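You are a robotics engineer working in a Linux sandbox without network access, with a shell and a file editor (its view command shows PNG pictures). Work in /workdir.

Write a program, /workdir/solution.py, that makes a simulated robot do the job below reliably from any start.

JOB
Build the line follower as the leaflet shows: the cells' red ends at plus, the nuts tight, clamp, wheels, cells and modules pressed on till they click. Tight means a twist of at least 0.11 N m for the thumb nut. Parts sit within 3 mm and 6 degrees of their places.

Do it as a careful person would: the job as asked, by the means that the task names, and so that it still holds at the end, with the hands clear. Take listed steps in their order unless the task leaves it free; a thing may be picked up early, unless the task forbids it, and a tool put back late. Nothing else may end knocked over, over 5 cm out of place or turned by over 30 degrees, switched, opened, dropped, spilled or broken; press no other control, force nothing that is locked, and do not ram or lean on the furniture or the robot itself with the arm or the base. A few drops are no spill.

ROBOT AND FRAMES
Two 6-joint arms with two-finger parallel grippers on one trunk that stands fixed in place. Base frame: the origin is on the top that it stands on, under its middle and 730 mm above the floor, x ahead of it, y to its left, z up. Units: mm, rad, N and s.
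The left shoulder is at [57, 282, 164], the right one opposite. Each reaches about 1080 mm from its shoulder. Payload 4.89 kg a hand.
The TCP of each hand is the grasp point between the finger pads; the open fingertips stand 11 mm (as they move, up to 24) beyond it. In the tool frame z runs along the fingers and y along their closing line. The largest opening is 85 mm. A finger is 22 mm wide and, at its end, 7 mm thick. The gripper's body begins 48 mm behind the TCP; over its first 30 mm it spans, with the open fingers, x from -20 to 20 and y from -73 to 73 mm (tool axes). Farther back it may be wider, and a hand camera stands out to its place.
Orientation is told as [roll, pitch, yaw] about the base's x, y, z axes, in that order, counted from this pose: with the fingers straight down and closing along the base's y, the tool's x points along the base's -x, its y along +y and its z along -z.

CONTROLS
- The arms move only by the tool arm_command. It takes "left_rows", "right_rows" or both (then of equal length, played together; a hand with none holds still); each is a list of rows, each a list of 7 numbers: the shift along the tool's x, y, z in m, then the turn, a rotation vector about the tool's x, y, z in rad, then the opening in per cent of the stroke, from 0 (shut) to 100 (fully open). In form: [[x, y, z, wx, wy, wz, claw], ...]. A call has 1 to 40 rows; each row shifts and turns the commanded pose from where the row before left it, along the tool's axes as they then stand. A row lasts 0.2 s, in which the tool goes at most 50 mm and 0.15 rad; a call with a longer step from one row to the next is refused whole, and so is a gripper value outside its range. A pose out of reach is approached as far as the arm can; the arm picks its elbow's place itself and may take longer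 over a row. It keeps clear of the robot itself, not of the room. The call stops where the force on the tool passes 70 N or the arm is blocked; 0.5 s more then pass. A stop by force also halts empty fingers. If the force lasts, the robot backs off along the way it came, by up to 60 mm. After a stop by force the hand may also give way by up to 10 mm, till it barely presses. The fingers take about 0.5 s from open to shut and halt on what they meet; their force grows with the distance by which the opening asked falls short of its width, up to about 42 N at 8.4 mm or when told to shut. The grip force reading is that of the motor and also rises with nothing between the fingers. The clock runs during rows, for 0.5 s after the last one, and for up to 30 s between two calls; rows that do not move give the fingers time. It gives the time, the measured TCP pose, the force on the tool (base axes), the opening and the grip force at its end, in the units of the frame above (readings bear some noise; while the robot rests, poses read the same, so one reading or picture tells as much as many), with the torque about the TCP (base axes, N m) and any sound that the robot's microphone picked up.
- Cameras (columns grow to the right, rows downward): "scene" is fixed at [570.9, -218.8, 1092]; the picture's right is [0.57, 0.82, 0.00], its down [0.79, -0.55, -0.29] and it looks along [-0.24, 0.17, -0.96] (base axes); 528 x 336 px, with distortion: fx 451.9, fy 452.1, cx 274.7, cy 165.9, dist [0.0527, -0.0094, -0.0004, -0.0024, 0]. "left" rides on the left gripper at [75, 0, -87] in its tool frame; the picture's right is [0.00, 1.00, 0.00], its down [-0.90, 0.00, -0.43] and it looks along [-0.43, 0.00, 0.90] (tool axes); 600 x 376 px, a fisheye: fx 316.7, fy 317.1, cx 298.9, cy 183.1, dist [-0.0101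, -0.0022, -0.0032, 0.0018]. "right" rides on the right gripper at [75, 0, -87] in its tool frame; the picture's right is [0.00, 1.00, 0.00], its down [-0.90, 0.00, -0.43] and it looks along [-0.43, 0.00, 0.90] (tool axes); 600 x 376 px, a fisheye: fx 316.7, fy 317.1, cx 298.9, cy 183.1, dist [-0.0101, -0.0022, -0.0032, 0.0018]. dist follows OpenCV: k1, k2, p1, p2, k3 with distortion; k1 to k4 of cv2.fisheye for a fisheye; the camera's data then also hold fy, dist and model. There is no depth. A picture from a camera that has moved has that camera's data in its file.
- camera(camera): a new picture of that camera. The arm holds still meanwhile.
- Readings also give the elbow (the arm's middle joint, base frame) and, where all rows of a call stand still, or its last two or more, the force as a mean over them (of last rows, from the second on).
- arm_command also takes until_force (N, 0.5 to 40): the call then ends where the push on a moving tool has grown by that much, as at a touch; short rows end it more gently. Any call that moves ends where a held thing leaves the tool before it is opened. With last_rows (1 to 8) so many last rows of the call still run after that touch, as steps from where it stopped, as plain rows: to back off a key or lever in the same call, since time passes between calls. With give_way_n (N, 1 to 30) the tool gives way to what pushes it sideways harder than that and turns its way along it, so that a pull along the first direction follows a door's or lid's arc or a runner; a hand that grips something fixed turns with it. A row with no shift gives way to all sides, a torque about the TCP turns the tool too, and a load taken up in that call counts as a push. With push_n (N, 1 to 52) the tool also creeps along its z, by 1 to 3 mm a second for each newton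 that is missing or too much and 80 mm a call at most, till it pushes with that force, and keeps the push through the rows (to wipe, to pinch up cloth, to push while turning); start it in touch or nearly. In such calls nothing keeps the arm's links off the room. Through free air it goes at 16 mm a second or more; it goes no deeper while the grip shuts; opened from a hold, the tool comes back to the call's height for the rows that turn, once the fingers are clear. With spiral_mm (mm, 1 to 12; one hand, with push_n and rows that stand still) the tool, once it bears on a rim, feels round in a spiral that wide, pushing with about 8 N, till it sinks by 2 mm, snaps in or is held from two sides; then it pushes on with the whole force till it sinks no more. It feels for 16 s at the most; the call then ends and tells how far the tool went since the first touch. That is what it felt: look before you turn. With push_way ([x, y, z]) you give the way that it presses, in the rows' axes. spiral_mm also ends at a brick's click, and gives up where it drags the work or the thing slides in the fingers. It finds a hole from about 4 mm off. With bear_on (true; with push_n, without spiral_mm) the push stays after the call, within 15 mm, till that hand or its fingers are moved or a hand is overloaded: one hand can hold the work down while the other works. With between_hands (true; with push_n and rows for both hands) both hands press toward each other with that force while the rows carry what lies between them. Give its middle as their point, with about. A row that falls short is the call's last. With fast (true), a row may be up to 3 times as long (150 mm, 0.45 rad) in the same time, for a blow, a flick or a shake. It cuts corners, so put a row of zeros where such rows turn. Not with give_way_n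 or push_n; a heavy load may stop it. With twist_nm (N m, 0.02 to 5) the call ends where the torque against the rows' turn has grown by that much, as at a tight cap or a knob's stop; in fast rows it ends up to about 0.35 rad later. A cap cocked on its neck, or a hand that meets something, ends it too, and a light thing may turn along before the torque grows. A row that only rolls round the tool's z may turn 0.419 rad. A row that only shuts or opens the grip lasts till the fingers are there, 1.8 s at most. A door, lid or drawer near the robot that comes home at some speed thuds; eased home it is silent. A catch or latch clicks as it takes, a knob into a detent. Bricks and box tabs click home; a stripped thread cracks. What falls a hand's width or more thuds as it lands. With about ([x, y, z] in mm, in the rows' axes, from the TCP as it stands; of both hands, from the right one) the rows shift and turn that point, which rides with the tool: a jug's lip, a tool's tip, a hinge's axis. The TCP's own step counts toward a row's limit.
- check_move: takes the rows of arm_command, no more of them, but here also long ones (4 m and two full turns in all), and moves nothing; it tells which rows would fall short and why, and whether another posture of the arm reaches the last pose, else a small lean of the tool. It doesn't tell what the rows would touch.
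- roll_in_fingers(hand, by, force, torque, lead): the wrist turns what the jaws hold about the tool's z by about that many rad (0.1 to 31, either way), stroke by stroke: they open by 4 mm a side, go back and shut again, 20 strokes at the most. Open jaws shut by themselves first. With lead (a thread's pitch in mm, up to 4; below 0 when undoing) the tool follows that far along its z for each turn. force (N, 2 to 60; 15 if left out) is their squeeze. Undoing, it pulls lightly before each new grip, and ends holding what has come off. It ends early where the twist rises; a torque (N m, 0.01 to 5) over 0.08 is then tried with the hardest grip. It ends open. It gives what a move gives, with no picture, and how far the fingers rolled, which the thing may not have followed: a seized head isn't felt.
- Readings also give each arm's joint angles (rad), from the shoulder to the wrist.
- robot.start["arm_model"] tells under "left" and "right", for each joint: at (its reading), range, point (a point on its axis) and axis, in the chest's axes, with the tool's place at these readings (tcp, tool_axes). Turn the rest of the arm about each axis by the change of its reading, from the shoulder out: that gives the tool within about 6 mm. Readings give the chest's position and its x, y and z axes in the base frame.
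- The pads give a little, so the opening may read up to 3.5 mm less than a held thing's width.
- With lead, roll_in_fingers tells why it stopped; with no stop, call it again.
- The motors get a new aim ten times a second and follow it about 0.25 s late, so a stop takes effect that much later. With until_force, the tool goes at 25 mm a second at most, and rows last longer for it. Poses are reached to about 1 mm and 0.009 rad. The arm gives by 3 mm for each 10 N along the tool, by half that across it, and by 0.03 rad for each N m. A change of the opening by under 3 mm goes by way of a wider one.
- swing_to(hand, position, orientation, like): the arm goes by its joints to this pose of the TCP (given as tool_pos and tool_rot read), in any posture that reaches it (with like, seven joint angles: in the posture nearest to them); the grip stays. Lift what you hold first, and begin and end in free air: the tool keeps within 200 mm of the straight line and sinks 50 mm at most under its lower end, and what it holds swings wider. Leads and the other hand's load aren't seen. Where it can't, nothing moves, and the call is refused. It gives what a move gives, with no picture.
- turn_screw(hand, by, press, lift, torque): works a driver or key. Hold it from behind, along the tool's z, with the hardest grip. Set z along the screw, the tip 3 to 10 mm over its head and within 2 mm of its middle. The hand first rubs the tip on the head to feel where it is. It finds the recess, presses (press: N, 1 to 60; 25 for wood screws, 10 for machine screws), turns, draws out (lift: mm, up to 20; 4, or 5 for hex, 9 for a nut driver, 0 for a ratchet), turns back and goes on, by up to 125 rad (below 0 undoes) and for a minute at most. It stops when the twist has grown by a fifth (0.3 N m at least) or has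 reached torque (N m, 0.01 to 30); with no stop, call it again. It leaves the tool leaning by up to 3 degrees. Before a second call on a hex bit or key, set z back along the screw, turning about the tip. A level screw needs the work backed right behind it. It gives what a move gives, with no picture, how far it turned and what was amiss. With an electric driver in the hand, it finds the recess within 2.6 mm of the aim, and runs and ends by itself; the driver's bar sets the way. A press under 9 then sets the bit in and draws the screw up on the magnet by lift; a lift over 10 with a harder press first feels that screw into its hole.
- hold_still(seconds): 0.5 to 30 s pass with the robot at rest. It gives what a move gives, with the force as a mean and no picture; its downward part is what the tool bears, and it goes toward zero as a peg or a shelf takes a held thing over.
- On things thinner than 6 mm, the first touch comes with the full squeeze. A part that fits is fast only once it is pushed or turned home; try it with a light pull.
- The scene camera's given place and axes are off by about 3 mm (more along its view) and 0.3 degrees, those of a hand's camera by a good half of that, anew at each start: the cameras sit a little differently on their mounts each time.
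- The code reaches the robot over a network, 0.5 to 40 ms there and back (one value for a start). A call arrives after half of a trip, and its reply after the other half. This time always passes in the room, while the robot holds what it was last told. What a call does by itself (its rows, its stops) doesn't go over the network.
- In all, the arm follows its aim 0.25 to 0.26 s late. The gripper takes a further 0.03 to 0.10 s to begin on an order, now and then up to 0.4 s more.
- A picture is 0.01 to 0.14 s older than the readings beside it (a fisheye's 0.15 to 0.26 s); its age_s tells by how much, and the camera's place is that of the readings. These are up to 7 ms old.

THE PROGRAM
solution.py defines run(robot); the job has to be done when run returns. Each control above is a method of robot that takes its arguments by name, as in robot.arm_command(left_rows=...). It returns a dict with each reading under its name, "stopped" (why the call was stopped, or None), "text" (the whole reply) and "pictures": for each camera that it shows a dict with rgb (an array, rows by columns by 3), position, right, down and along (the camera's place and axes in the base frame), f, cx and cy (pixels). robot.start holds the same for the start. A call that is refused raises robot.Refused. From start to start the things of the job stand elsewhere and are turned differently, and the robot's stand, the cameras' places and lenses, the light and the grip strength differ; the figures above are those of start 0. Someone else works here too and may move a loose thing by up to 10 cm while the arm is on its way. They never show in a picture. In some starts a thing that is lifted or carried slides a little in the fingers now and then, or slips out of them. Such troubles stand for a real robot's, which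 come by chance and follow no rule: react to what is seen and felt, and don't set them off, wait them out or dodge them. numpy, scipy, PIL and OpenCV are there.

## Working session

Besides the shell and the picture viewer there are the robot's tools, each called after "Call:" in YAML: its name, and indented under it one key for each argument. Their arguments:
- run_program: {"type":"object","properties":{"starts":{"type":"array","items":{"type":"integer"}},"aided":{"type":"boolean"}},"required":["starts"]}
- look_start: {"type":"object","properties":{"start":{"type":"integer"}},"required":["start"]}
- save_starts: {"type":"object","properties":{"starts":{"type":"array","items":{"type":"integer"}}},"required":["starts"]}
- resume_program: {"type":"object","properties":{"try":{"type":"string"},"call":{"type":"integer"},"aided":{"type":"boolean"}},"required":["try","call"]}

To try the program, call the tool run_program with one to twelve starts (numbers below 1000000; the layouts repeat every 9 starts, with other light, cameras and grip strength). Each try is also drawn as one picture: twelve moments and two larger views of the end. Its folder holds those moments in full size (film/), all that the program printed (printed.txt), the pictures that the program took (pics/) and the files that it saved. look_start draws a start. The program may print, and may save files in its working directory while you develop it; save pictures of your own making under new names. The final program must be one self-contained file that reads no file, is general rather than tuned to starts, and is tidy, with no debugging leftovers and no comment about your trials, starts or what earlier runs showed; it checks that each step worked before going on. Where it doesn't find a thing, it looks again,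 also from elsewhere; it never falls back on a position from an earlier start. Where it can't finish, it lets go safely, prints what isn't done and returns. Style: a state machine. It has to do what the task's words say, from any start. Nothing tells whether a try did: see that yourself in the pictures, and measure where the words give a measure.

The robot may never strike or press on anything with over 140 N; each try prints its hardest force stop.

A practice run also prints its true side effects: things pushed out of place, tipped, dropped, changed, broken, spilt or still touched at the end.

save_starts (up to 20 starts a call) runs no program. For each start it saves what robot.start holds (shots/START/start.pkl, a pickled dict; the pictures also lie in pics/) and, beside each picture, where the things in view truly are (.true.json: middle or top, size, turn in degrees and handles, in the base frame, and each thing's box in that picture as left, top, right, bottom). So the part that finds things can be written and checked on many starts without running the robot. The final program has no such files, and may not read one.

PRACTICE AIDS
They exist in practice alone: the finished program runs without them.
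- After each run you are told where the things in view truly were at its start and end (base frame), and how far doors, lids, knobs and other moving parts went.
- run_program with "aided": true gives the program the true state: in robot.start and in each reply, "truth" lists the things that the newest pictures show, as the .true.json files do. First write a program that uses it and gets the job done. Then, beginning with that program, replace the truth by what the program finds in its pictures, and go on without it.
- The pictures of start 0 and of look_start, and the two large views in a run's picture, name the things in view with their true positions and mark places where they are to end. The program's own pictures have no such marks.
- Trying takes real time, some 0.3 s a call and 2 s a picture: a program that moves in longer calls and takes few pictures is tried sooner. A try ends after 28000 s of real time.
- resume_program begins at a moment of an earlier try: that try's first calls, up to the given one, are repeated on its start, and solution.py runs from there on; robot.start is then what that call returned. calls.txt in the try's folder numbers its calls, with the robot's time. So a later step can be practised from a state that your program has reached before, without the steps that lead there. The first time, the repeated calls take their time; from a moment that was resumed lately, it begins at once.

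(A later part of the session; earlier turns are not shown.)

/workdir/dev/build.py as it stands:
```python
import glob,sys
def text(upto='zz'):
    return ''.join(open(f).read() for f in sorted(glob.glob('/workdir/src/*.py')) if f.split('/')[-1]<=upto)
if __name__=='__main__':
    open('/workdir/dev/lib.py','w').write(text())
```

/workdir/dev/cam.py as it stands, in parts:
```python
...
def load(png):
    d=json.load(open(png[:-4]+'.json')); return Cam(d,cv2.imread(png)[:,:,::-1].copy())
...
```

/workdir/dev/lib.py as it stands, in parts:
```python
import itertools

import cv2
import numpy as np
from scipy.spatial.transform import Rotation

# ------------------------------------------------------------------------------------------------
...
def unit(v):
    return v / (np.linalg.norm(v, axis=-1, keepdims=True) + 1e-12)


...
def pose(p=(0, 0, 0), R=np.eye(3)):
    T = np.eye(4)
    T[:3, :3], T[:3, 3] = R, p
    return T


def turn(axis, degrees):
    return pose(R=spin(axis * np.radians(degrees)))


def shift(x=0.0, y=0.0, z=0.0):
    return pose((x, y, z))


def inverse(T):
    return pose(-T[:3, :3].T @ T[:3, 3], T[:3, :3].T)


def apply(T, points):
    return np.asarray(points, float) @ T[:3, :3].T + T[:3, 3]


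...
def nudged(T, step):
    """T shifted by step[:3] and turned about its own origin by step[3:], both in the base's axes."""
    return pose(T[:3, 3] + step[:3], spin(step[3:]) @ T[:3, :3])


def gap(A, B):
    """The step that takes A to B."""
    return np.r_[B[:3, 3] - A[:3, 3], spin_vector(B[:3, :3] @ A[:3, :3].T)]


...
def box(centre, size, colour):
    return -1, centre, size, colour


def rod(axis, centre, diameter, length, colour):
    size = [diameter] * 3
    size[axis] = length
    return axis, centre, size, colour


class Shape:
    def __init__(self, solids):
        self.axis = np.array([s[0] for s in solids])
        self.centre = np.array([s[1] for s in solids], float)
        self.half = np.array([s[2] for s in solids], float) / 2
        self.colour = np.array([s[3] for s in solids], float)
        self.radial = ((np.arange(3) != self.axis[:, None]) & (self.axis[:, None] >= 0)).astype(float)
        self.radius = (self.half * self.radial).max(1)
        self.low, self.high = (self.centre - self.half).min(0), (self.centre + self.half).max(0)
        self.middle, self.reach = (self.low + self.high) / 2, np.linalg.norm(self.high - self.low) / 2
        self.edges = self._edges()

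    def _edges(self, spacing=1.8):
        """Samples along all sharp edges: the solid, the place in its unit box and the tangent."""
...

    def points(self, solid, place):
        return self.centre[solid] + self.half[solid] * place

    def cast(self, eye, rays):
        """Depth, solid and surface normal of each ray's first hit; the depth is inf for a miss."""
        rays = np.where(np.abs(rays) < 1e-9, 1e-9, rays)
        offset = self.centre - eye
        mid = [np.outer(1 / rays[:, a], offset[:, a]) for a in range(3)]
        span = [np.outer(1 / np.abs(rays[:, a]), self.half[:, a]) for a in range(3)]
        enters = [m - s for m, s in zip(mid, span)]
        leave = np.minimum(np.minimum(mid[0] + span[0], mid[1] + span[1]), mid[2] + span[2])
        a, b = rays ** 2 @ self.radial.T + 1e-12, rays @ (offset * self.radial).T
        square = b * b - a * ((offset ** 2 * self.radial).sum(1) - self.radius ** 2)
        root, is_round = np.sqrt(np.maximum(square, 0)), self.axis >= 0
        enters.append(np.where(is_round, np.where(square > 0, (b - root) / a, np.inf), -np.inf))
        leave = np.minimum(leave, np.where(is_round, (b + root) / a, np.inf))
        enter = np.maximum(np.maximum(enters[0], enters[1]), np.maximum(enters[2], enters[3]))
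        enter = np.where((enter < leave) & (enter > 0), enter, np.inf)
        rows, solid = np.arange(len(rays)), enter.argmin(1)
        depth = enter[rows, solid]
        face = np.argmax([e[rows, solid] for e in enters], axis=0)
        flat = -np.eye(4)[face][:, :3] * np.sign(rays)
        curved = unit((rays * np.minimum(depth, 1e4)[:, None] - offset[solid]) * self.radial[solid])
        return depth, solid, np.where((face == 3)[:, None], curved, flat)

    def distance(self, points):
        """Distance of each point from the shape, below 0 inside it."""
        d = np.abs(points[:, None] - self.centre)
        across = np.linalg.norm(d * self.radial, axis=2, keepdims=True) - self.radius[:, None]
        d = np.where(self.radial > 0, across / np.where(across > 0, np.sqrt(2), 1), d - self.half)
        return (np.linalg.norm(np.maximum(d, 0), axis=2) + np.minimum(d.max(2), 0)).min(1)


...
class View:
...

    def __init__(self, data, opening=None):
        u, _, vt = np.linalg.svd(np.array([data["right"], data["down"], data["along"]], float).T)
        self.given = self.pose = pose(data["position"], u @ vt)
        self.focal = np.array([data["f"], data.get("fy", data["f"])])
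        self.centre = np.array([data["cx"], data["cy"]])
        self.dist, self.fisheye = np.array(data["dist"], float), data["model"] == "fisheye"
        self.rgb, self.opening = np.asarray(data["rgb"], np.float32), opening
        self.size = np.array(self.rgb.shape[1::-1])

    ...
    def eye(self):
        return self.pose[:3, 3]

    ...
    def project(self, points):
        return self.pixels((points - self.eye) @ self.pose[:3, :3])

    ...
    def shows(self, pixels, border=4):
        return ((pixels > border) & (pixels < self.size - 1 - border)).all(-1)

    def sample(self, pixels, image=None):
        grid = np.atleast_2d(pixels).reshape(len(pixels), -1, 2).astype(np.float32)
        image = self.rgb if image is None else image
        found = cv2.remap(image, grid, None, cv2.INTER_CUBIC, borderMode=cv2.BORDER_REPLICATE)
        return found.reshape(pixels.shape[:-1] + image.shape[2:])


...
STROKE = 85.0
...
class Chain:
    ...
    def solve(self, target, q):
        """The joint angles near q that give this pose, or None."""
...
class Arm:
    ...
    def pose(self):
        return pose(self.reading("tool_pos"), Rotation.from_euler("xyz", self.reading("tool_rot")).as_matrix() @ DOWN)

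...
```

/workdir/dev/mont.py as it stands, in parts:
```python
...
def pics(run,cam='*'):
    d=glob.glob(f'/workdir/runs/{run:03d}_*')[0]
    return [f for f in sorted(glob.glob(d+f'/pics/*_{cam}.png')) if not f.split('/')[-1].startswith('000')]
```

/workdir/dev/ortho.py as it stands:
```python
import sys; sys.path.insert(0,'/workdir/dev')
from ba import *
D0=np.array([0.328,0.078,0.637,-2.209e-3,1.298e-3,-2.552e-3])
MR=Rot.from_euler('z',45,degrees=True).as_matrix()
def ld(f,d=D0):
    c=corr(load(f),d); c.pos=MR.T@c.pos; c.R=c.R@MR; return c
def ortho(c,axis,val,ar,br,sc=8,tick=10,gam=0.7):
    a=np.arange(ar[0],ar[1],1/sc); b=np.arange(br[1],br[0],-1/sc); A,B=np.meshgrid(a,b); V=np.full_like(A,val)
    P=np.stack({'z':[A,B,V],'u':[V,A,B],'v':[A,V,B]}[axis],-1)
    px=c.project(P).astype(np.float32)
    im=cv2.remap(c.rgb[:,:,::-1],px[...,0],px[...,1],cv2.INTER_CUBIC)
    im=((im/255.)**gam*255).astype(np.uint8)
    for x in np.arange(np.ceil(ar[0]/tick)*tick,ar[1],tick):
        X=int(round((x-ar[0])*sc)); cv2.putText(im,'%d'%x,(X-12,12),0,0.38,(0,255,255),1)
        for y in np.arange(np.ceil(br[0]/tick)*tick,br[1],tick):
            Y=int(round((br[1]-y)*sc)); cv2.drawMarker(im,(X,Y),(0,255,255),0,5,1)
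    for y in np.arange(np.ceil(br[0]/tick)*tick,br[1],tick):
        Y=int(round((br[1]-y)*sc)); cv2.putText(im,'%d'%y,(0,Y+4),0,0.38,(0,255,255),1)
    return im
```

View /workdir/v/a.png

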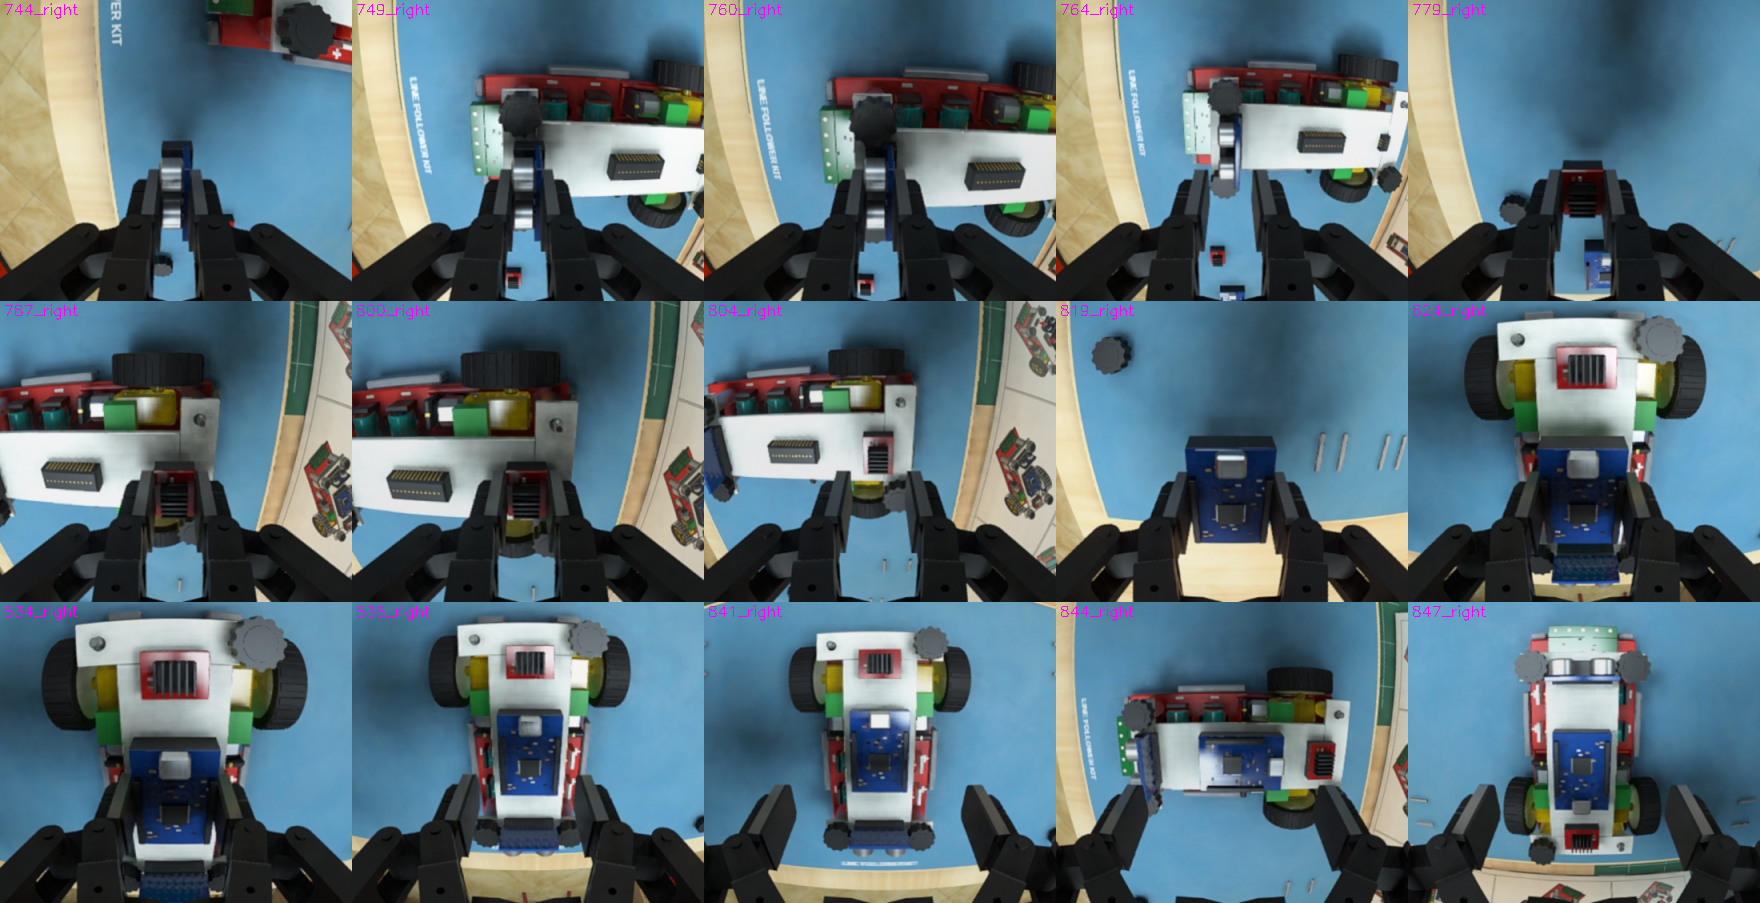

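```bash
cd /workdir; export OMP_NUM_THREADS=1; cat > dev/t2.py <<'E'
from fit0 import *
import json
P=pics(7)[36:]
# finger views: rectify on the plane x=+11 of the tool frame
RT=np.array([[0,1,0],[-.9,0,-.43],[-.43,0,.9]]); U,_,V=np.linalg.svd(RT); RT=U@V
ims=[]
for f in (P[0],P[3],pics(14)[-5],pics(13)[-8]):
    c=load(f); c.pos=np.array([75.,0,-87]); c.R=RT
    a=np.arange(-5,80,.2); b=np.arange(30,-75,-.2); A,B=np.meshgrid(a,b)
    px=c.project(np.stack([np.full_like(A,11),A,B],-1)).astype(np.float32)
    im=cv2.remap(c.rgb[:,:,::-1],px[...,0],px[...,1],cv2.INTER_CUBIC); im=((im/255.)**.5*255).astype(np.uint8)
    for y in range(0,80,10):
        cv2.putText(im,str(y),(int((y+5)*5)-8,12),0,.4,(0,255,255),1)
        for z in range(-70,31,10): cv2.drawMarker(im,(int((y+5)*5),int((30-z)*5)),(0,255,255),0,5,1)
    for z in range(-70,31,10): cv2.putText(im,str(z),(0,int((30-z)*5)),0,.4,(0,255,255),1)
    ims.append(im)
cv2.imwrite('/workdir/v/a.png',np.hstack(ims))
d2=np.load('d2.npy'); C=[ld(f,d2) for f in pics(7)[:36]]
rows=[]
for p in ([630,-312,20],[434,-370,22],[204,-371,16],[513,-333,16],[510,-385,16],[130,-264,20]):
    p=np.array(p,float); cs=[c for c in C if np.linalg.norm(c.project(p)-[300,150])<190 and c.project(p)[1]<215 and c.project(p)[1]>40]; cs.sort(key=lambda c:np.linalg.norm(c.pos-p))
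    r=[cv2.resize(cv2.getRectSubPix(((c.rgb[:,:,::-1]/255.)**.7*255).astype(np.uint8),(int(s),int(s)),tuple(map(float,c.project(p)))),(250,250),interpolation=cv2.INTER_CUBIC) for c in cs[:3] for s in [(75 if p[0] in(630,130,204) else 50)*317/np.linalg.norm(c.pos-p)]]
    rows.append(np.vstack(r+[r[0]*0]*(3-len(r))))
cv2.imwrite('/workdir/v/b.png',np.hstack(rows))
import glob
seen={}
for f in glob.glob('/workdir/shots/*/pics/*.true.json'):
    for t in json.load(open(f))['things']: seen.setdefault(t['name'],t)
for t in seen.values(): print({k:v for k,v in t.items() if k!='box'})
E
cd dev; python t2.py
```

```text
{'name': 'drive motor', 'centre': [203.0, -171.0, 20.0], 'size': [61.0, 22.0, 34.0], 'yaw': 135.0, 'tilt': 90, 'foot_top_z': [9.0, 31.0]}
{'name': 'top deck', 'centre': [81.0, -209.0, 17.0], 'size': [90.0, 168.0, 15.0], 'yaw': 45.0, 'tilt': 0, 'foot_top_z': [9.0, 24.0]}
{'name': 'deck pillar', 'centre': [173.0, -350.0, 27.0], 'size': [14.0, 14.0, 36.0], 'yaw': 45.0, 'tilt': 0, 'foot_top_z': [9.0, 45.0]}
{'name': 'motor clamp', 'centre': [468.0, 281.0, 14.0], 'size': [80.0, 18.0, 10.0], 'yaw': 45.0, 'tilt': 0, 'foot_top_z': [9.0, 19.0]}
{'name': 'drive wheel', 'centre': [125.0, -100.0, 37.0], 'size': [56.0, 56.0, 18.0], 'yaw': 135.0, 'tilt': 87, 'foot_top_z': [8.0, 66.0]}
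{'name': 'robot cell', 'centre': [508.0, 242.0, 18.0], 'size': [65.0, 18.0, 18.0], 'yaw': 45.0, 'tilt': 0, 'foot_top_z': [9.0, 27.0]}
{'name': 'line sensor', 'centre': [336.0, -187.0, 15.0], 'size': [56.0, 24.0, 13.0], 'yaw': 45.0, 'tilt': 0, 'foot_top_z': [9.0, 22.0]}
{'name': 'thumb nut', 'centre': [562.0, 18.0, 16.0], 'size': [23.0, 23.0, 14.0], 'yaw': 45.0, 'tilt': 0, 'foot_top_z': [9.0, 23.0]}
```

View /workdir/v/a.png

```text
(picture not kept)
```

View /workdir/v/b.png

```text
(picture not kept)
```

```bash
cd /workdir; export OMP_NUM_THREADS=1; python - <<'E'
s=open('src/a_geometry.py').read()
s=s.replace('''import itertools

import cv2
import numpy as np
from scipy.spatial.transform import Rotation
''','''"""Builds the line follower kit with the right arm and its hand camera."""

import functools
import itertools
from dataclasses import dataclass

import cv2
import numpy as np
from scipy.ndimage import gaussian_filter
from scipy.spatial.transform import Rotation
''')
s=s.replace('colour','paint').replace('unions of painted','unions of painted').replace('painted boxes','painted boxes')
s=s.replace("self.paint = np.array([s[3] for s in solids], float)","self.paint = np.array([s[3] for s in solids])")
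s=s.replace('''        """Depth, solid and surface normal of each ray's first hit; the depth is inf for a miss."""''','''        """Depth and paint of each ray's first hit; the depth is inf for a miss."""''')
i=s.index("        rows, solid = np.arange(len(rays)), enter.argmin(1)"); j=s.index("    def distance")
s=s[:i]+"        return enter.min(1), self.paint[enter.argmin(1)]\n\n"+s[j:]
s=s.replace('''def rod(axis''','''def bevelled(centre, size, bevel, paint):
    return [box(centre, np.array(size) - 2 * bevel * (1 - axis), paint) for axis in (X, Y, Z)]


def rod(axis''')
s=s.replace('''    def points(self, solid, place):
        return self.centre[solid] + self.half[solid] * place
''','''    def points(self, solid, place):
        return self.centre[solid] + self.half[solid] * place
''')
s=s.replace("        self.edges = self._edges()\n","        self.edges = self._edges()\n        self.skin = self.points(*self.edges[:2])\n")
open('src/a_geometry.py','w').write(s)
E
grep -n "painted\|paint" src/a_geometry.py | head -20
cat > src/d_kit.py <<'E'


# ------------------------------------------------------------------------------------------------
# The kit. The chassis' frame lies in the middle of its plate's top, y to the rear, x to the side
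# of the plus contacts. Each part's frame lies in its middle.
# ------------------------------------------------------------------------------------------------

# Each paint: its colour beside the tray's blue, its darkest and brightest shade, and its glare.
PAINTS = [((85, 150, 195), 0.35, 1.3, 15), ((48, 50, 55), 0.3, 1.7, 70), ((215, 222, 230), 0.5, 1.3, 0),
          ((150, 165, 175), 0.35, 1.7, 60), ((175, 165, 30), 0.4, 1.4, 120), ((28, 120, 70), 0.3, 1.3, 200),
          ((55, 158, 90), 0.3, 1.3, 80), ((35, 76, 160), 0.3, 1.3, 120), ((160, 42, 40), 0.35, 1.4, 110),
          ((35, 180, 185), 0.35, 1.3, 120), ((115, 132, 155), 0.45, 1.4, 30), ((65, 100, 130), 0.5, 1.4, 60)]
TRAY_BLUE, BLACK, WHITE, STEEL, YELLOW, GREEN, LIME, BLUE, RED, TEAL, GREY, MIRROR, UNKNOWN = range(13)
BOTH = (-1, 1)
FLOOR = -19.6
STUDS = [(-34, 82.3), (34, 82.3), (-34, -65.7), (34, -65.7)]
CRADLES = (-13.8, -44.8)


@dataclass
class Grip:
    """Where the pads may hold a part, and how far beyond that point the fingertips must reach."""
    point: tuple
    axis: np.ndarray
    width: float
    depth: float
    cost: float = 0.0


@dataclass(eq=False)
class Kind:
    """A kind of part. It looks the same when turned about round_axis or by a half turn about a flip axis."""
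    name: str
    shape: Shape
    grips: tuple = ()
    round_axis: np.ndarray = None
    flips: tuple = ()


@dataclass(eq=False)
class Thing:
    kind: Kind
    pose: np.ndarray

    @property
    def place(self):
        return self.pose[:3, 3]


@dataclass(eq=False)
class Seat:
    """A part's place on the chassis: the way in, how long it is, and the push that clicks the part home."""
    name: str
    kind: Kind
    pose: np.ndarray
    engage: float
    push: float = 0.0
    way: tuple = (0, 0, -1)


TRAY = Kind("tray", Shape(
    [box((3.5, -1, FLOOR - 4.5), (750, 316, 9), TRAY_BLUE)]
    + [box((k * x, y, FLOOR / 2 - 0.75), (w, d, -FLOOR - 1.5), GREY)
       for k in BOTH for x, y, w, d in ((49.6, -17.2, 5.7, 58.6), (30, 96.6, 19.6, 5.7), (37.8, -96.3, 13, 5.7))]))

CHASSIS = Kind("chassis", Shape(
    [box((0, 0, -2), (91, 184.1, 4), RED), box((0, -84.45, 3.65), (25.8, 4.6, 7.3), BLACK)]
    + [rod(2, (x, y, 23), 4.8, 46, UNKNOWN) for x, y in STUDS]
    + [solid for k in BOTH for solid in (
        rod(2, (k * 10, 38.3, 10.7), 10.5, 21.4, RED), rod(2, (k * 10, 38.3, 26), 5.6, 8.6, RED),
        *[box((k * 31.5 + j * 11.3, 38.8, 2.8), (3.3, 67.6, 5.6), RED) for j in BOTH],
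        *[box((k * 31.5, 38.8 + j * 32.2, 2.8), (19.3, 3.3, 5.6), RED) for j in BOTH])]
    + [solid for y in CRADLES for solid in (
        box((0, y, 0.75), (67, 7.5, 1.5), BLACK),
        box((-35.4, y, 8.4), (4.3, 15.8, 16.8), BLACK), box((35.4, y, 8.4), (4.3, 15.8, 16.8), WHITE),
        *[box((k * 24, y + j * 11.1, 6), (5.7, 2.8, 12), BLACK) for k in BOTH for j in BOTH])]))

MOTOR = Kind("motor", Shape(
    bevelled((0, 11.7, 0), (18.8, 37.4, 22), 1.5, YELLOW)
    + [rod(1, (0, -17, 0), 18, 20, STEEL), box((0, -28.7, 0), (18.8, 3.4, 22), BLACK),
       rod(0, (-12.1, 19, 0), 8, 5.4, YELLOW), rod(0, (-19.5, 19, 0), 5.4, 9.6, WHITE)]),
    (Grip((0, -19, 0), X, 18.8, 0), Grip((0, 0, 0), Y, 61, 0, 25), Grip((0, 0, 0), Z, 22, 0, 10)))

CLAMP = Kind("clamp", Shape(
    [box((0, 0, 0), (80, 18, 10), LIME)] + [rod(2, (k * 10, 0, 0), 6.1, 10.1, UNKNOWN) for k in BOTH]),
    (Grip((0, 0, 0), Y, 18, 0), Grip((0, 0, 0), Z, 10, 0, 10), Grip((0, 0, 0), X, 80, -3, 30)), flips=(Z,))

WHEEL = Kind("wheel", Shape(
    [rod(0, (0, 0, 0), 56, 17, BLACK), rod(0, (-8.5, 0, 0), 43, 0.4, YELLOW), rod(0, (8.5, 0, 0), 43, 0.4, STEEL),
     rod(0, (8.5, 0, 0), 6, 0.6, BLACK)]),
    (Grip((-3, 0, 0), Y, 55.6, 3.5), Grip((0, 0, 0), Y, 55.6, 3.5, 5)), round_axis=X)

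SENSOR = Kind("line sensor", Shape(
    [box((0, 0, 5.7), (56, 24, 1.6), GREEN), box((0, 5, -0.8), (56, 14, 11.4), BLACK),
     box((0, -7, -0.8), (56, 10, 11.4), GREEN)]
    + [rod(2, (x, -7.5, 6.5), 3.6, 0.2, WHITE) for x in (-22, -11, 0, 11, 22)]),
    (Grip((0, 0, 0), Y, 24, 0), Grip((0, 0, 0), X, 56, 0, 20), Grip((0, 0, 0), Z, 13, 0, 10)))

CELL = Kind("cell", Shape([rod(0, (-5, 0, 0), 18.2, 55, TEAL), rod(0, (27.5, 0, 0), 18.2, 10, RED)]),
            (Grip((0, 0, 0), Y, 18.4, 3.5),), round_axis=X)

PILLAR = Kind("pillar", Shape(
    [rod(2, (0, 0, 0), 13.6, 35.8, MIRROR), rod(2, (0, 0, 0), 13.4, 36, STEEL), rod(2, (0, 0, 0), 5.8, 36.2, UNKNOWN)]),
    tuple(Grip((0, 0, k * 9), Y, 13.6, 3.5) for k in BOTH), round_axis=Z, flips=(X,))

DECK = Kind("top deck", Shape(
    [box((0, 0, -5.5), (52, 148, 4), WHITE), box((0, 0, 2), (13.7, 35.8, 11), BLACK),
     box((0, 60, -0.25), (13.5, 7.5, 6.5), BLACK), box((0, -69, -0.25), (21.5, 5.8, 6.5), BLACK)]
    + [box((0, k * 74, -5.5), (90, 20, 4), WHITE) for k in BOTH]
    + [rod(2, (k * 34, j * 74, -5.5), 5.9, 4.1, UNKNOWN) for k in BOTH for j in BOTH]),
    (Grip((0, 0, 2), Y, 36, -1), Grip((0, 0, 2), X, 13.7, -1), Grip((0, 0, -5.5), X, 52, -0.5, 30)))

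NUT = Kind("thumb nut", Shape([rod(2, (0, 0, 0), 22.2, 14, BLACK)]), (Grip((0, 0, 0), Y, 22.4, -1),), round_axis=Z)

SONAR = Kind("sonar", Shape(
    [box((0, 0, -10.5), (40, 13, 10), BLACK), box((0, 2.75, 5), (43.6, 3.1, 21), BLUE)]
    + [rod(1, (k * 12.5, -3.2, 7), 15.6, 9.3, STEEL) for k in BOTH]),
    (Grip((0, -1.3, 3), Y, 13.5, 2), Grip((0, 0, -3), X, 43.6, 0, 30)))

DRIVER = Kind("motor driver", Shape(
    [box((0, 0, -5.3), (27.6, 19.7, 9.4), BLACK), box((0, 0, 0.2), (27.6, 19.7, 1.6), RED),
     box((0, 0, 5.25), (15.9, 12.5, 8.5), BLACK)]),
    (Grip((0, 0, -4.5), Y, 19.8, 0), Grip((0, 0, -4.5), X, 27.6, 0, 10)), flips=(Z,))

CONTROLLER = Kind("controller", Shape(
    [box((0, 0, -4.3), (40, 58, 13.4), BLACK), box((0, 0, 3.2), (40, 58, 1.6), BLUE),
     box((0, 24, 6.5), (12, 11, 5), STEEL), box((0, -7, 4.7), (12, 12, 1.4), BLACK)]
    + [box((k * 17.3, -4.5, 6.75), (3, 42, 5.5), BLACK) for k in BOTH]),
    (Grip((0, 0, -3.5), X, 40.2, 0), Grip((0, 0, -3.5), Y, 58, 0, 20)))

# The leaflet's steps, in their order.
SEATS = [
    Seat("first motor", MOTOR, shift(-31.5, 38.8, 11), 5.6),
    Seat("second motor", MOTOR, shift(31.5, 38.8, 11) @ turn(Y, 180), 5.6),
    Seat("clamp", CLAMP, shift(0, 38.3, 27), 8.5, 20),
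    Seat("first wheel", WHEEL, shift(-55.3, 57.8, 11), 9.5, 12, (1, 0, 0)),
    Seat("second wheel", WHEEL, shift(55.3, 57.8, 11) @ turn(Z, 180), 9.5, 12, (-1, 0, 0)),
    Seat("line sensor", SENSOR, shift(0, -89.7, 6.5), 7.3, 20),
    *[Seat(f"cell {i + 1}", CELL, shift(0, y, 10.6), 15, 20) for i, y in enumerate(CRADLES)],
    *[Seat(f"pillar {i + 1}", PILLAR, shift(x, y, 18), 46) for i, (x, y) in enumerate(STUDS)],
    Seat("top deck", DECK, shift(0, 8.3, 43.5), 10),
    *[Seat(f"thumb nut {i + 1}", NUT, shift(*STUDS[k], 47), 7) for i, k in enumerate((0, 3, 1, 2))],
    Seat("sonar", SONAR, shift(0, -60.7, 55.5), 6.5, 20),
    Seat("motor driver", DRIVER, shift(0, 68.3, 50), 6.5, 20),
    Seat("controller", CONTROLLER, shift(0, 8.3, 51), 11, 20),
]


# ------------------------------------------------------------------------------------------------
# The hand, in the tool's frame
# ------------------------------------------------------------------------------------------------

def fingertip(width):
    """How far the fingertips stand beyond the TCP at this opening."""
    return np.sqrt(57.5 ** 2 - (width / 2 - 5.7) ** 2) - 33.3


def bar(a, b, thick, wide, spacing):
    """Points on the skin of a bar from a to b in the y-z plane."""
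    a, b = np.r_[0, a], np.r_[0, b]
    axes = [X * wide / 2, unit(np.cross(X, b - a)) * thick / 2, (b - a) / 2]
    steps = [np.linspace(-1, 1, int(2 * np.linalg.norm(v) / spacing) + 2) for v in axes]
    grid = np.stack(np.meshgrid(*steps), -1).reshape(-1, 3)
    return (a + b) / 2 + grid[np.abs(grid).max(1) == 1] @ np.array(axes)


@functools.lru_cache(maxsize=None)
def hand_pieces(width):
    """The hand's pieces as points, each with the room that it needs; the fingers' pieces come first."""
    h, t = width / 2, fingertip(width)
    crank = (55 + 7 * width / STROKE, -64 - 23 * width / STROKE)
    finger = [((h + 3.5, t), (h + 3.5, t - 37.5), 7, 22, 3.5, 1.2), ((h + 10, t - 8), (h + 10, t - 44), 6, 16, 4, 0.3),
              ((h + 7.5, t - 39), (13, -77), 13, 39, 6, 3), ((h + 4, t - 43), (h + 31, t - 52), 14, 24, 6, 3),
              ((h + 25.5, t - 46), crank, 14, 24, 6, 3)]
    pieces = [(bar(*piece[:5]) * [1, k, 1], piece[5]) for piece in finger for k in BOTH]
    return pieces + [(bar((0, -50), (0, -78), 90, 40, 10), 4), (bar((0, -78), (0, -105), 135, 76, 14), 7),
                     (bar((0, -105), (0, -290), 90, 90, 25), 12), (bar((0, -75), (0, -120), 55, 55, 14) + 70 * X, 7)]


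@functools.lru_cache(maxsize=None)
def hand_points(width):
    pieces = hand_pieces(width)
    return np.concatenate([p for p, _ in pieces]), np.concatenate([np.full(len(p), room) for p, room in pieces])
E
cat > src/e_vision.py <<'E'


# ------------------------------------------------------------------------------------------------
# Seeing: the shapes are compared with the pictures by their paints and their edges.
# ------------------------------------------------------------------------------------------------

def bluish(rgb):
    r, g, b = np.moveaxis(rgb + 4, -1, 0)
    return (b > 1.35 * r) & (g > 1.2 * r) & (b > g) & (b < 1.7 * g) & (g > 50)


def colour_bins(rgb):
    return tuple(np.moveaxis((np.sqrt(np.clip(rgb, 0, 255) / 256) * 40).astype(int), -1, 0))


def paint_odds(light):
    """For each colour, the log likelihood of each paint in this light."""
    random, n = np.random.default_rng(0), 5000
    table = np.zeros((40, 40, 40, len(PAINTS) + 1), np.float32)
    for i, (colour, dark, bright, glare) in enumerate(PAINTS):
        shade = np.exp(random.uniform(np.log(dark), np.log(bright), (n, 1)))
        seen = colour * shade * random.normal(1, 0.05, (n, 3)) + glare * random.uniform(0, 1, (n, 1)) ** 4
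        np.add.at(table[..., i], colour_bins(seen * light + random.normal(0, 3, (n, 3))), 40 ** 3 / n)
    table = gaussian_filter(table, (0.8, 0.8, 0.8, 0))
    table[..., UNKNOWN] = 6
    return np.log(np.minimum(table, 100) + 0.7)


def trace(eye, rays, things):
    """Depth, paint and thing that each ray meets."""
    depth, paint, owner = np.full(len(rays), np.inf), np.full(len(rays), UNKNOWN), np.full(len(rays), -1)
    for k, thing in enumerate(things):
        shape, start, local = thing.kind.shape, apply(inverse(thing.pose), eye), rays @ thing.pose[:3, :3]
        to_middle = shape.middle - start
        near = np.flatnonzero(to_middle @ to_middle - (local @ to_middle) ** 2 < shape.reach ** 2)
        if len(near):
            hit, hit_paint = shape.cast(start, local[near])
            first = hit < depth[near]
            depth[near[first]], paint[near[first]], owner[near[first]] = hit[first], hit_paint[first], k
    return depth, paint, owner


class Sight(View):
    """A hand camera's picture, with the part of it that the fingers leave clear and the odds of each paint."""

    def __init__(self, data, tool, width, mounting, things):
        super().__init__(data)
        self.tool = tool
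        self.remount(mounting)
        hidden = np.zeros(self.rgb.shape[:2], np.uint8)
        for points, _ in hand_pieces(round(width))[:10]:
            cv2.fillConvexPoly(hidden, cv2.convexHull(self.project(apply(tool, points)).astype(np.int32)), 1)
        hidden[-22:] = 1
        self.clear = cv2.dilate(hidden, np.ones((5, 5), np.uint8)) == 0
        grid = self.grid(8)
        colours = self.at(self.rgb, grid)
        blue = bluish(colours) & self.at(self.clear, grid)
        on_tray = blue & (trace(self.eye, self.rays(grid).reshape(-1, 3), things)[1].reshape(blue.shape) == TRAY_BLUE)
        chosen = next((colours[m] for m in (on_tray, blue) if m.sum() > 30), np.array([PAINTS[TRAY_BLUE][0]]))
        chosen = chosen[chosen.sum(1) >= np.percentile(chosen.sum(1), 30)]
        self.odds = paint_odds(np.median(chosen, 0) / PAINTS[TRAY_BLUE][0])[colour_bins(self.rgb)]

    def remount(self, mounting):
        self.pose = self.given @ mounting

    def grid(self, step):
        return np.stack(np.meshgrid(*[np.arange(0.0, n, step) for n in self.size]), -1)

    def at(self, image, pixels, *more):
        x, y = np.moveaxis(np.clip(np.rint(pixels), 0, self.size - 1).astype(int), -1, 0)
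        return image[(y, x, *more)]

    def sees(self, pixels, border=4):
        return self.shows(pixels, border) & self.at(self.clear, pixels)

    def face(self, thing, count=400):
        """Points spread evenly over the thing's image, their paints, and the pixels that each stands for."""
        outline = self.project(apply(thing.pose, thing.kind.shape.skin[::3]))
        low, high = outline.min(0) - 1, outline.max(0) + 1
        step = max(np.sqrt(np.prod(high - low) / count), 0.8)
        grid = np.stack(np.meshgrid(*[np.arange(a, b, step) for a, b in zip(low, high)]), -1).reshape(-1, 2)
        rays = self.rays(grid)
        depth, paint, owner = trace(self.eye, rays, [thing])
        return self.eye + rays[owner == 0] * depth[owner == 0, None], paint[owner == 0], step ** 2

    def edges(self, thing, others, search):
        """Finds the thing's edges within search pixels: model points, pixels, normals, weights, and how many were sought."""
        shape, world = thing.kind.shape, [thing, *others]
        solid, place, tangent = shape.outline(apply(inverse(thing.pose), self.eye))
        points = apply(thing.pose, shape.points(solid, place))
        pixels, rays = self.project(points), points - self.eye
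        keep = np.flatnonzero(self.sees(pixels, 6))
        keep = keep[trace(self.eye, unit(rays[keep]), world)[0] > np.linalg.norm(rays[keep], axis=1) - 0.4]
        along = unit(self.project(points[keep] + 0.1 * tangent[keep] @ thing.pose[:3, :3].T) - pixels[keep])
        normal = along[:, ::-1] * [1, -1]
        beside = pixels[keep, None] + normal[:, None] * np.array([-2.2, -0.6, 0.6, 2.2])[:, None]
        paint = trace(self.eye, self.rays(beside).reshape(-1, 3), world)[1].reshape(-1, 4)
        clean = (paint[:, 0] == paint[:, 1]) & (paint[:, 1] != paint[:, 2]) & (paint[:, 2] == paint[:, 3])
        clean &= self.sees(beside).all(1)
        keep, along, normal, paint = keep[clean], along[clean], normal[clean], paint[clean]
        if not len(keep):
            return keep, points[keep], along, normal, np.zeros(0), 0
        offsets = np.arange(-search - 3, search + 3.01, 0.25)
        line = pixels[keep, None] + normal[:, None] * offsets[:, None]
        profile = sum(self.sample(line + along[:, None] * k) for k in (-1, 0, 1)) / 3
        slope = np.linalg.norm(profile[:, 14:-8] - profile[:, 8:-14], axis=2)
        side = np.clip(self.at(self.odds, line, paint[:, :1]) - self.at(self.odds, line, paint[:, 3:]), -2, 2)
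        n = len(offsets) - 24
        fits = sum(side[:, 12 - k:][:, :n] - side[:, 12 + k:][:, :n] for k in (5, 8, 11)) / 12
        offsets, rows = offsets[12:-12], np.arange(len(keep))
        peak = (slope[:, 1:-1] >= slope[:, 2:]) & (slope[:, 1:-1] > slope[:, :-2]) & self.sees(line[:, 12:-12])
        merit = peak * np.sqrt(slope[:, 1:-1]) * np.maximum(fits, 0) * np.exp(-0.5 * (offsets / search) ** 2)
        best = merit.argmax(1)
        a, b, c = (slope[rows, best + k] for k in range(3))
        offset = offsets[best] + 0.25 * np.clip(0.5 * (a - c) / (a - 2 * b + c - 1e-9), -1, 1)
        weight = (merit[rows, best] > 0) * np.clip((b - 8) / 30, 0, 1) * np.clip(2 * fits[rows, best], 0, 1)
        found = weight > 0.05
        return (np.c_[solid, place][keep][found], points[keep][found], (pixels[keep] + normal * offset[:, None])[found],
                normal[found], weight[found], len(keep))

    def misfit(self, points, pixels, normals):
        """How far the points lie off their edges, and how that changes as each point moves."""
        off = ((self.project(points + 0.01 * np.vstack([np.zeros(3), np.eye(3)])[:, None]) - pixels) * normals).sum(2)
        return off[0], (off[1:] - off[0]).T / 0.01


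def refine(group, sights, others, doubt, axes=np.eye(3), searches=(4, 2.5, 1.5), mounting=None):
    """Moves the group as one body until its edges lie on those in the pictures.

    doubt tells how far off it may be, in mm and degrees about the given axes. With a mounting, the camera's
    place on the hand is fitted too, and returned."""
    start, size = group[0].pose, 6 if mounting is None else 12
    frame = np.kron(np.eye(2), axes)
    prior = np.diag(np.r_[np.zeros(6), np.repeat([1 / 3, 1 / 0.008], 3) ** 2][:size])
    prior[:6, :6] = frame @ np.diag((np.array(doubt, float) * np.repeat([1, np.pi / 180], 3)) ** -2) @ frame.T
    for search in searches:
        found, origin = [], group[0].pose
        for sight in sights:
            edges = [sight.edges(thing, [t for t in group + others if t is not thing], search) for thing in group]
            found.append([np.concatenate([e[k] for e in edges]) for k in range(1, 5)])
        for scale in (search / 2, search / 3, search / 4, search / 4):
            error = np.r_[gap(start, group[0].pose), [] if mounting is None else gap(np.eye(4), mounting)]
            A, b = prior.copy(), -prior @ error
            for sight, (points, pixels, normals, weights) in zip(sights, found):
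                points = apply(group[0].pose @ inverse(origin), points)
                off, pull = sight.misfit(points, pixels, normals)
                J = np.c_[pull, np.cross(points - group[0].place, pull),
                          -pull @ sight.pose[:3, :3], -np.cross(points - sight.eye, pull) @ sight.pose[:3, :3]][:, :size]
                weighted = J.T * weights / (1 + (off / scale) ** 2)
                A, b = A + weighted @ J, b - weighted @ off
            step = np.linalg.solve(A, b)
            change = nudged(group[0].pose, step[:6]) @ inverse(group[0].pose)
            for thing in group:
                thing.pose = change @ thing.pose
            if mounting is not None:
                mounting = mounting @ nudged(np.eye(4), step[6:])
                for sight in sights:
                    sight.remount(mounting)
    return mounting


@dataclass
class Rating:
    """How well a thing fits a picture: the shares of it in view, in the right paint and with its edges found."""
    seen: float
    paint: float
    edges: float
    gain: float

    @property
    def good(self):
        return self.gain > 0 and self.paint > 0.6 and self.edges > 0.5


def rate(thing, sight, others):
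    points, paint, area = sight.face(thing, 900)
    pixels, rays = sight.project(points), points - sight.eye
    depth, behind, _ = trace(sight.eye, unit(rays), others)
    seen = sight.sees(pixels) & (depth > np.linalg.norm(rays, axis=1) - 0.5)
    if seen.sum() < 10:
        return Rating(0, 0, 0, 0)
    odds, rows = sight.at(sight.odds, pixels[seen]), np.arange(seen.sum())
    own = odds[rows, paint[seen]]
    _, points, pixels, normals, _, sought = sight.edges(thing, others, 2)
    close = np.abs(sight.misfit(points, pixels, normals)[0]) < 1.2
    return Rating(seen.mean(), np.mean(own > np.minimum(odds.max(1) - 2, 1.5)), close.sum() / (sought + 3),
                  np.clip(own - odds[rows, behind[seen]], -3, 3).sum() * area)
E
python - <<'E'
s=open('/workdir/src/b_camera.py').read()
s=s.replace("def __init__(self, data, opening=None):","def __init__(self, data):").replace('self.rgb, self.opening = np.asarray(data["rgb"], np.float32), opening','self.rgb = np.asarray(data["rgb"], np.float32)')
i=s.index("    def sample(")
s=s[:i]+'''    def sample(self, pixels):
        return cv2.remap(self.rgb, pixels.astype(np.float32), None, cv2.INTER_CUBIC, borderMode=cv2.BORDER_REPLICATE)
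'''
open('/workdir/src/b_camera.py','w').write(s)
E
python dev/build.py; cd dev; python -c "
import time; t=time.time()
from lib import *; print(time.time()-t, len(hand_points(30)[0]), len(CHASSIS.shape.skin))"
```

```text
72:# Shapes are unions of painted boxes and cylinders.
75:def box(centre, size, paint):
76:    return -1, centre, size, paint
79:def bevelled(centre, size, bevel, paint):
80:    return [box(centre, np.array(size) - 2 * bevel * (1 - axis), paint) for axis in (X, Y, Z)]
83:def rod(axis, centre, diameter, length, paint):
86:    return axis, centre, size, paint
94:        self.paint = np.array([s[3] for s in solids])
138:        """Depth and paint of each ray's first hit; the depth is inf for a miss."""
152:        return enter.min(1), self.paint[enter.argmin(1)]
1.7979285717010498 2506 1952
```

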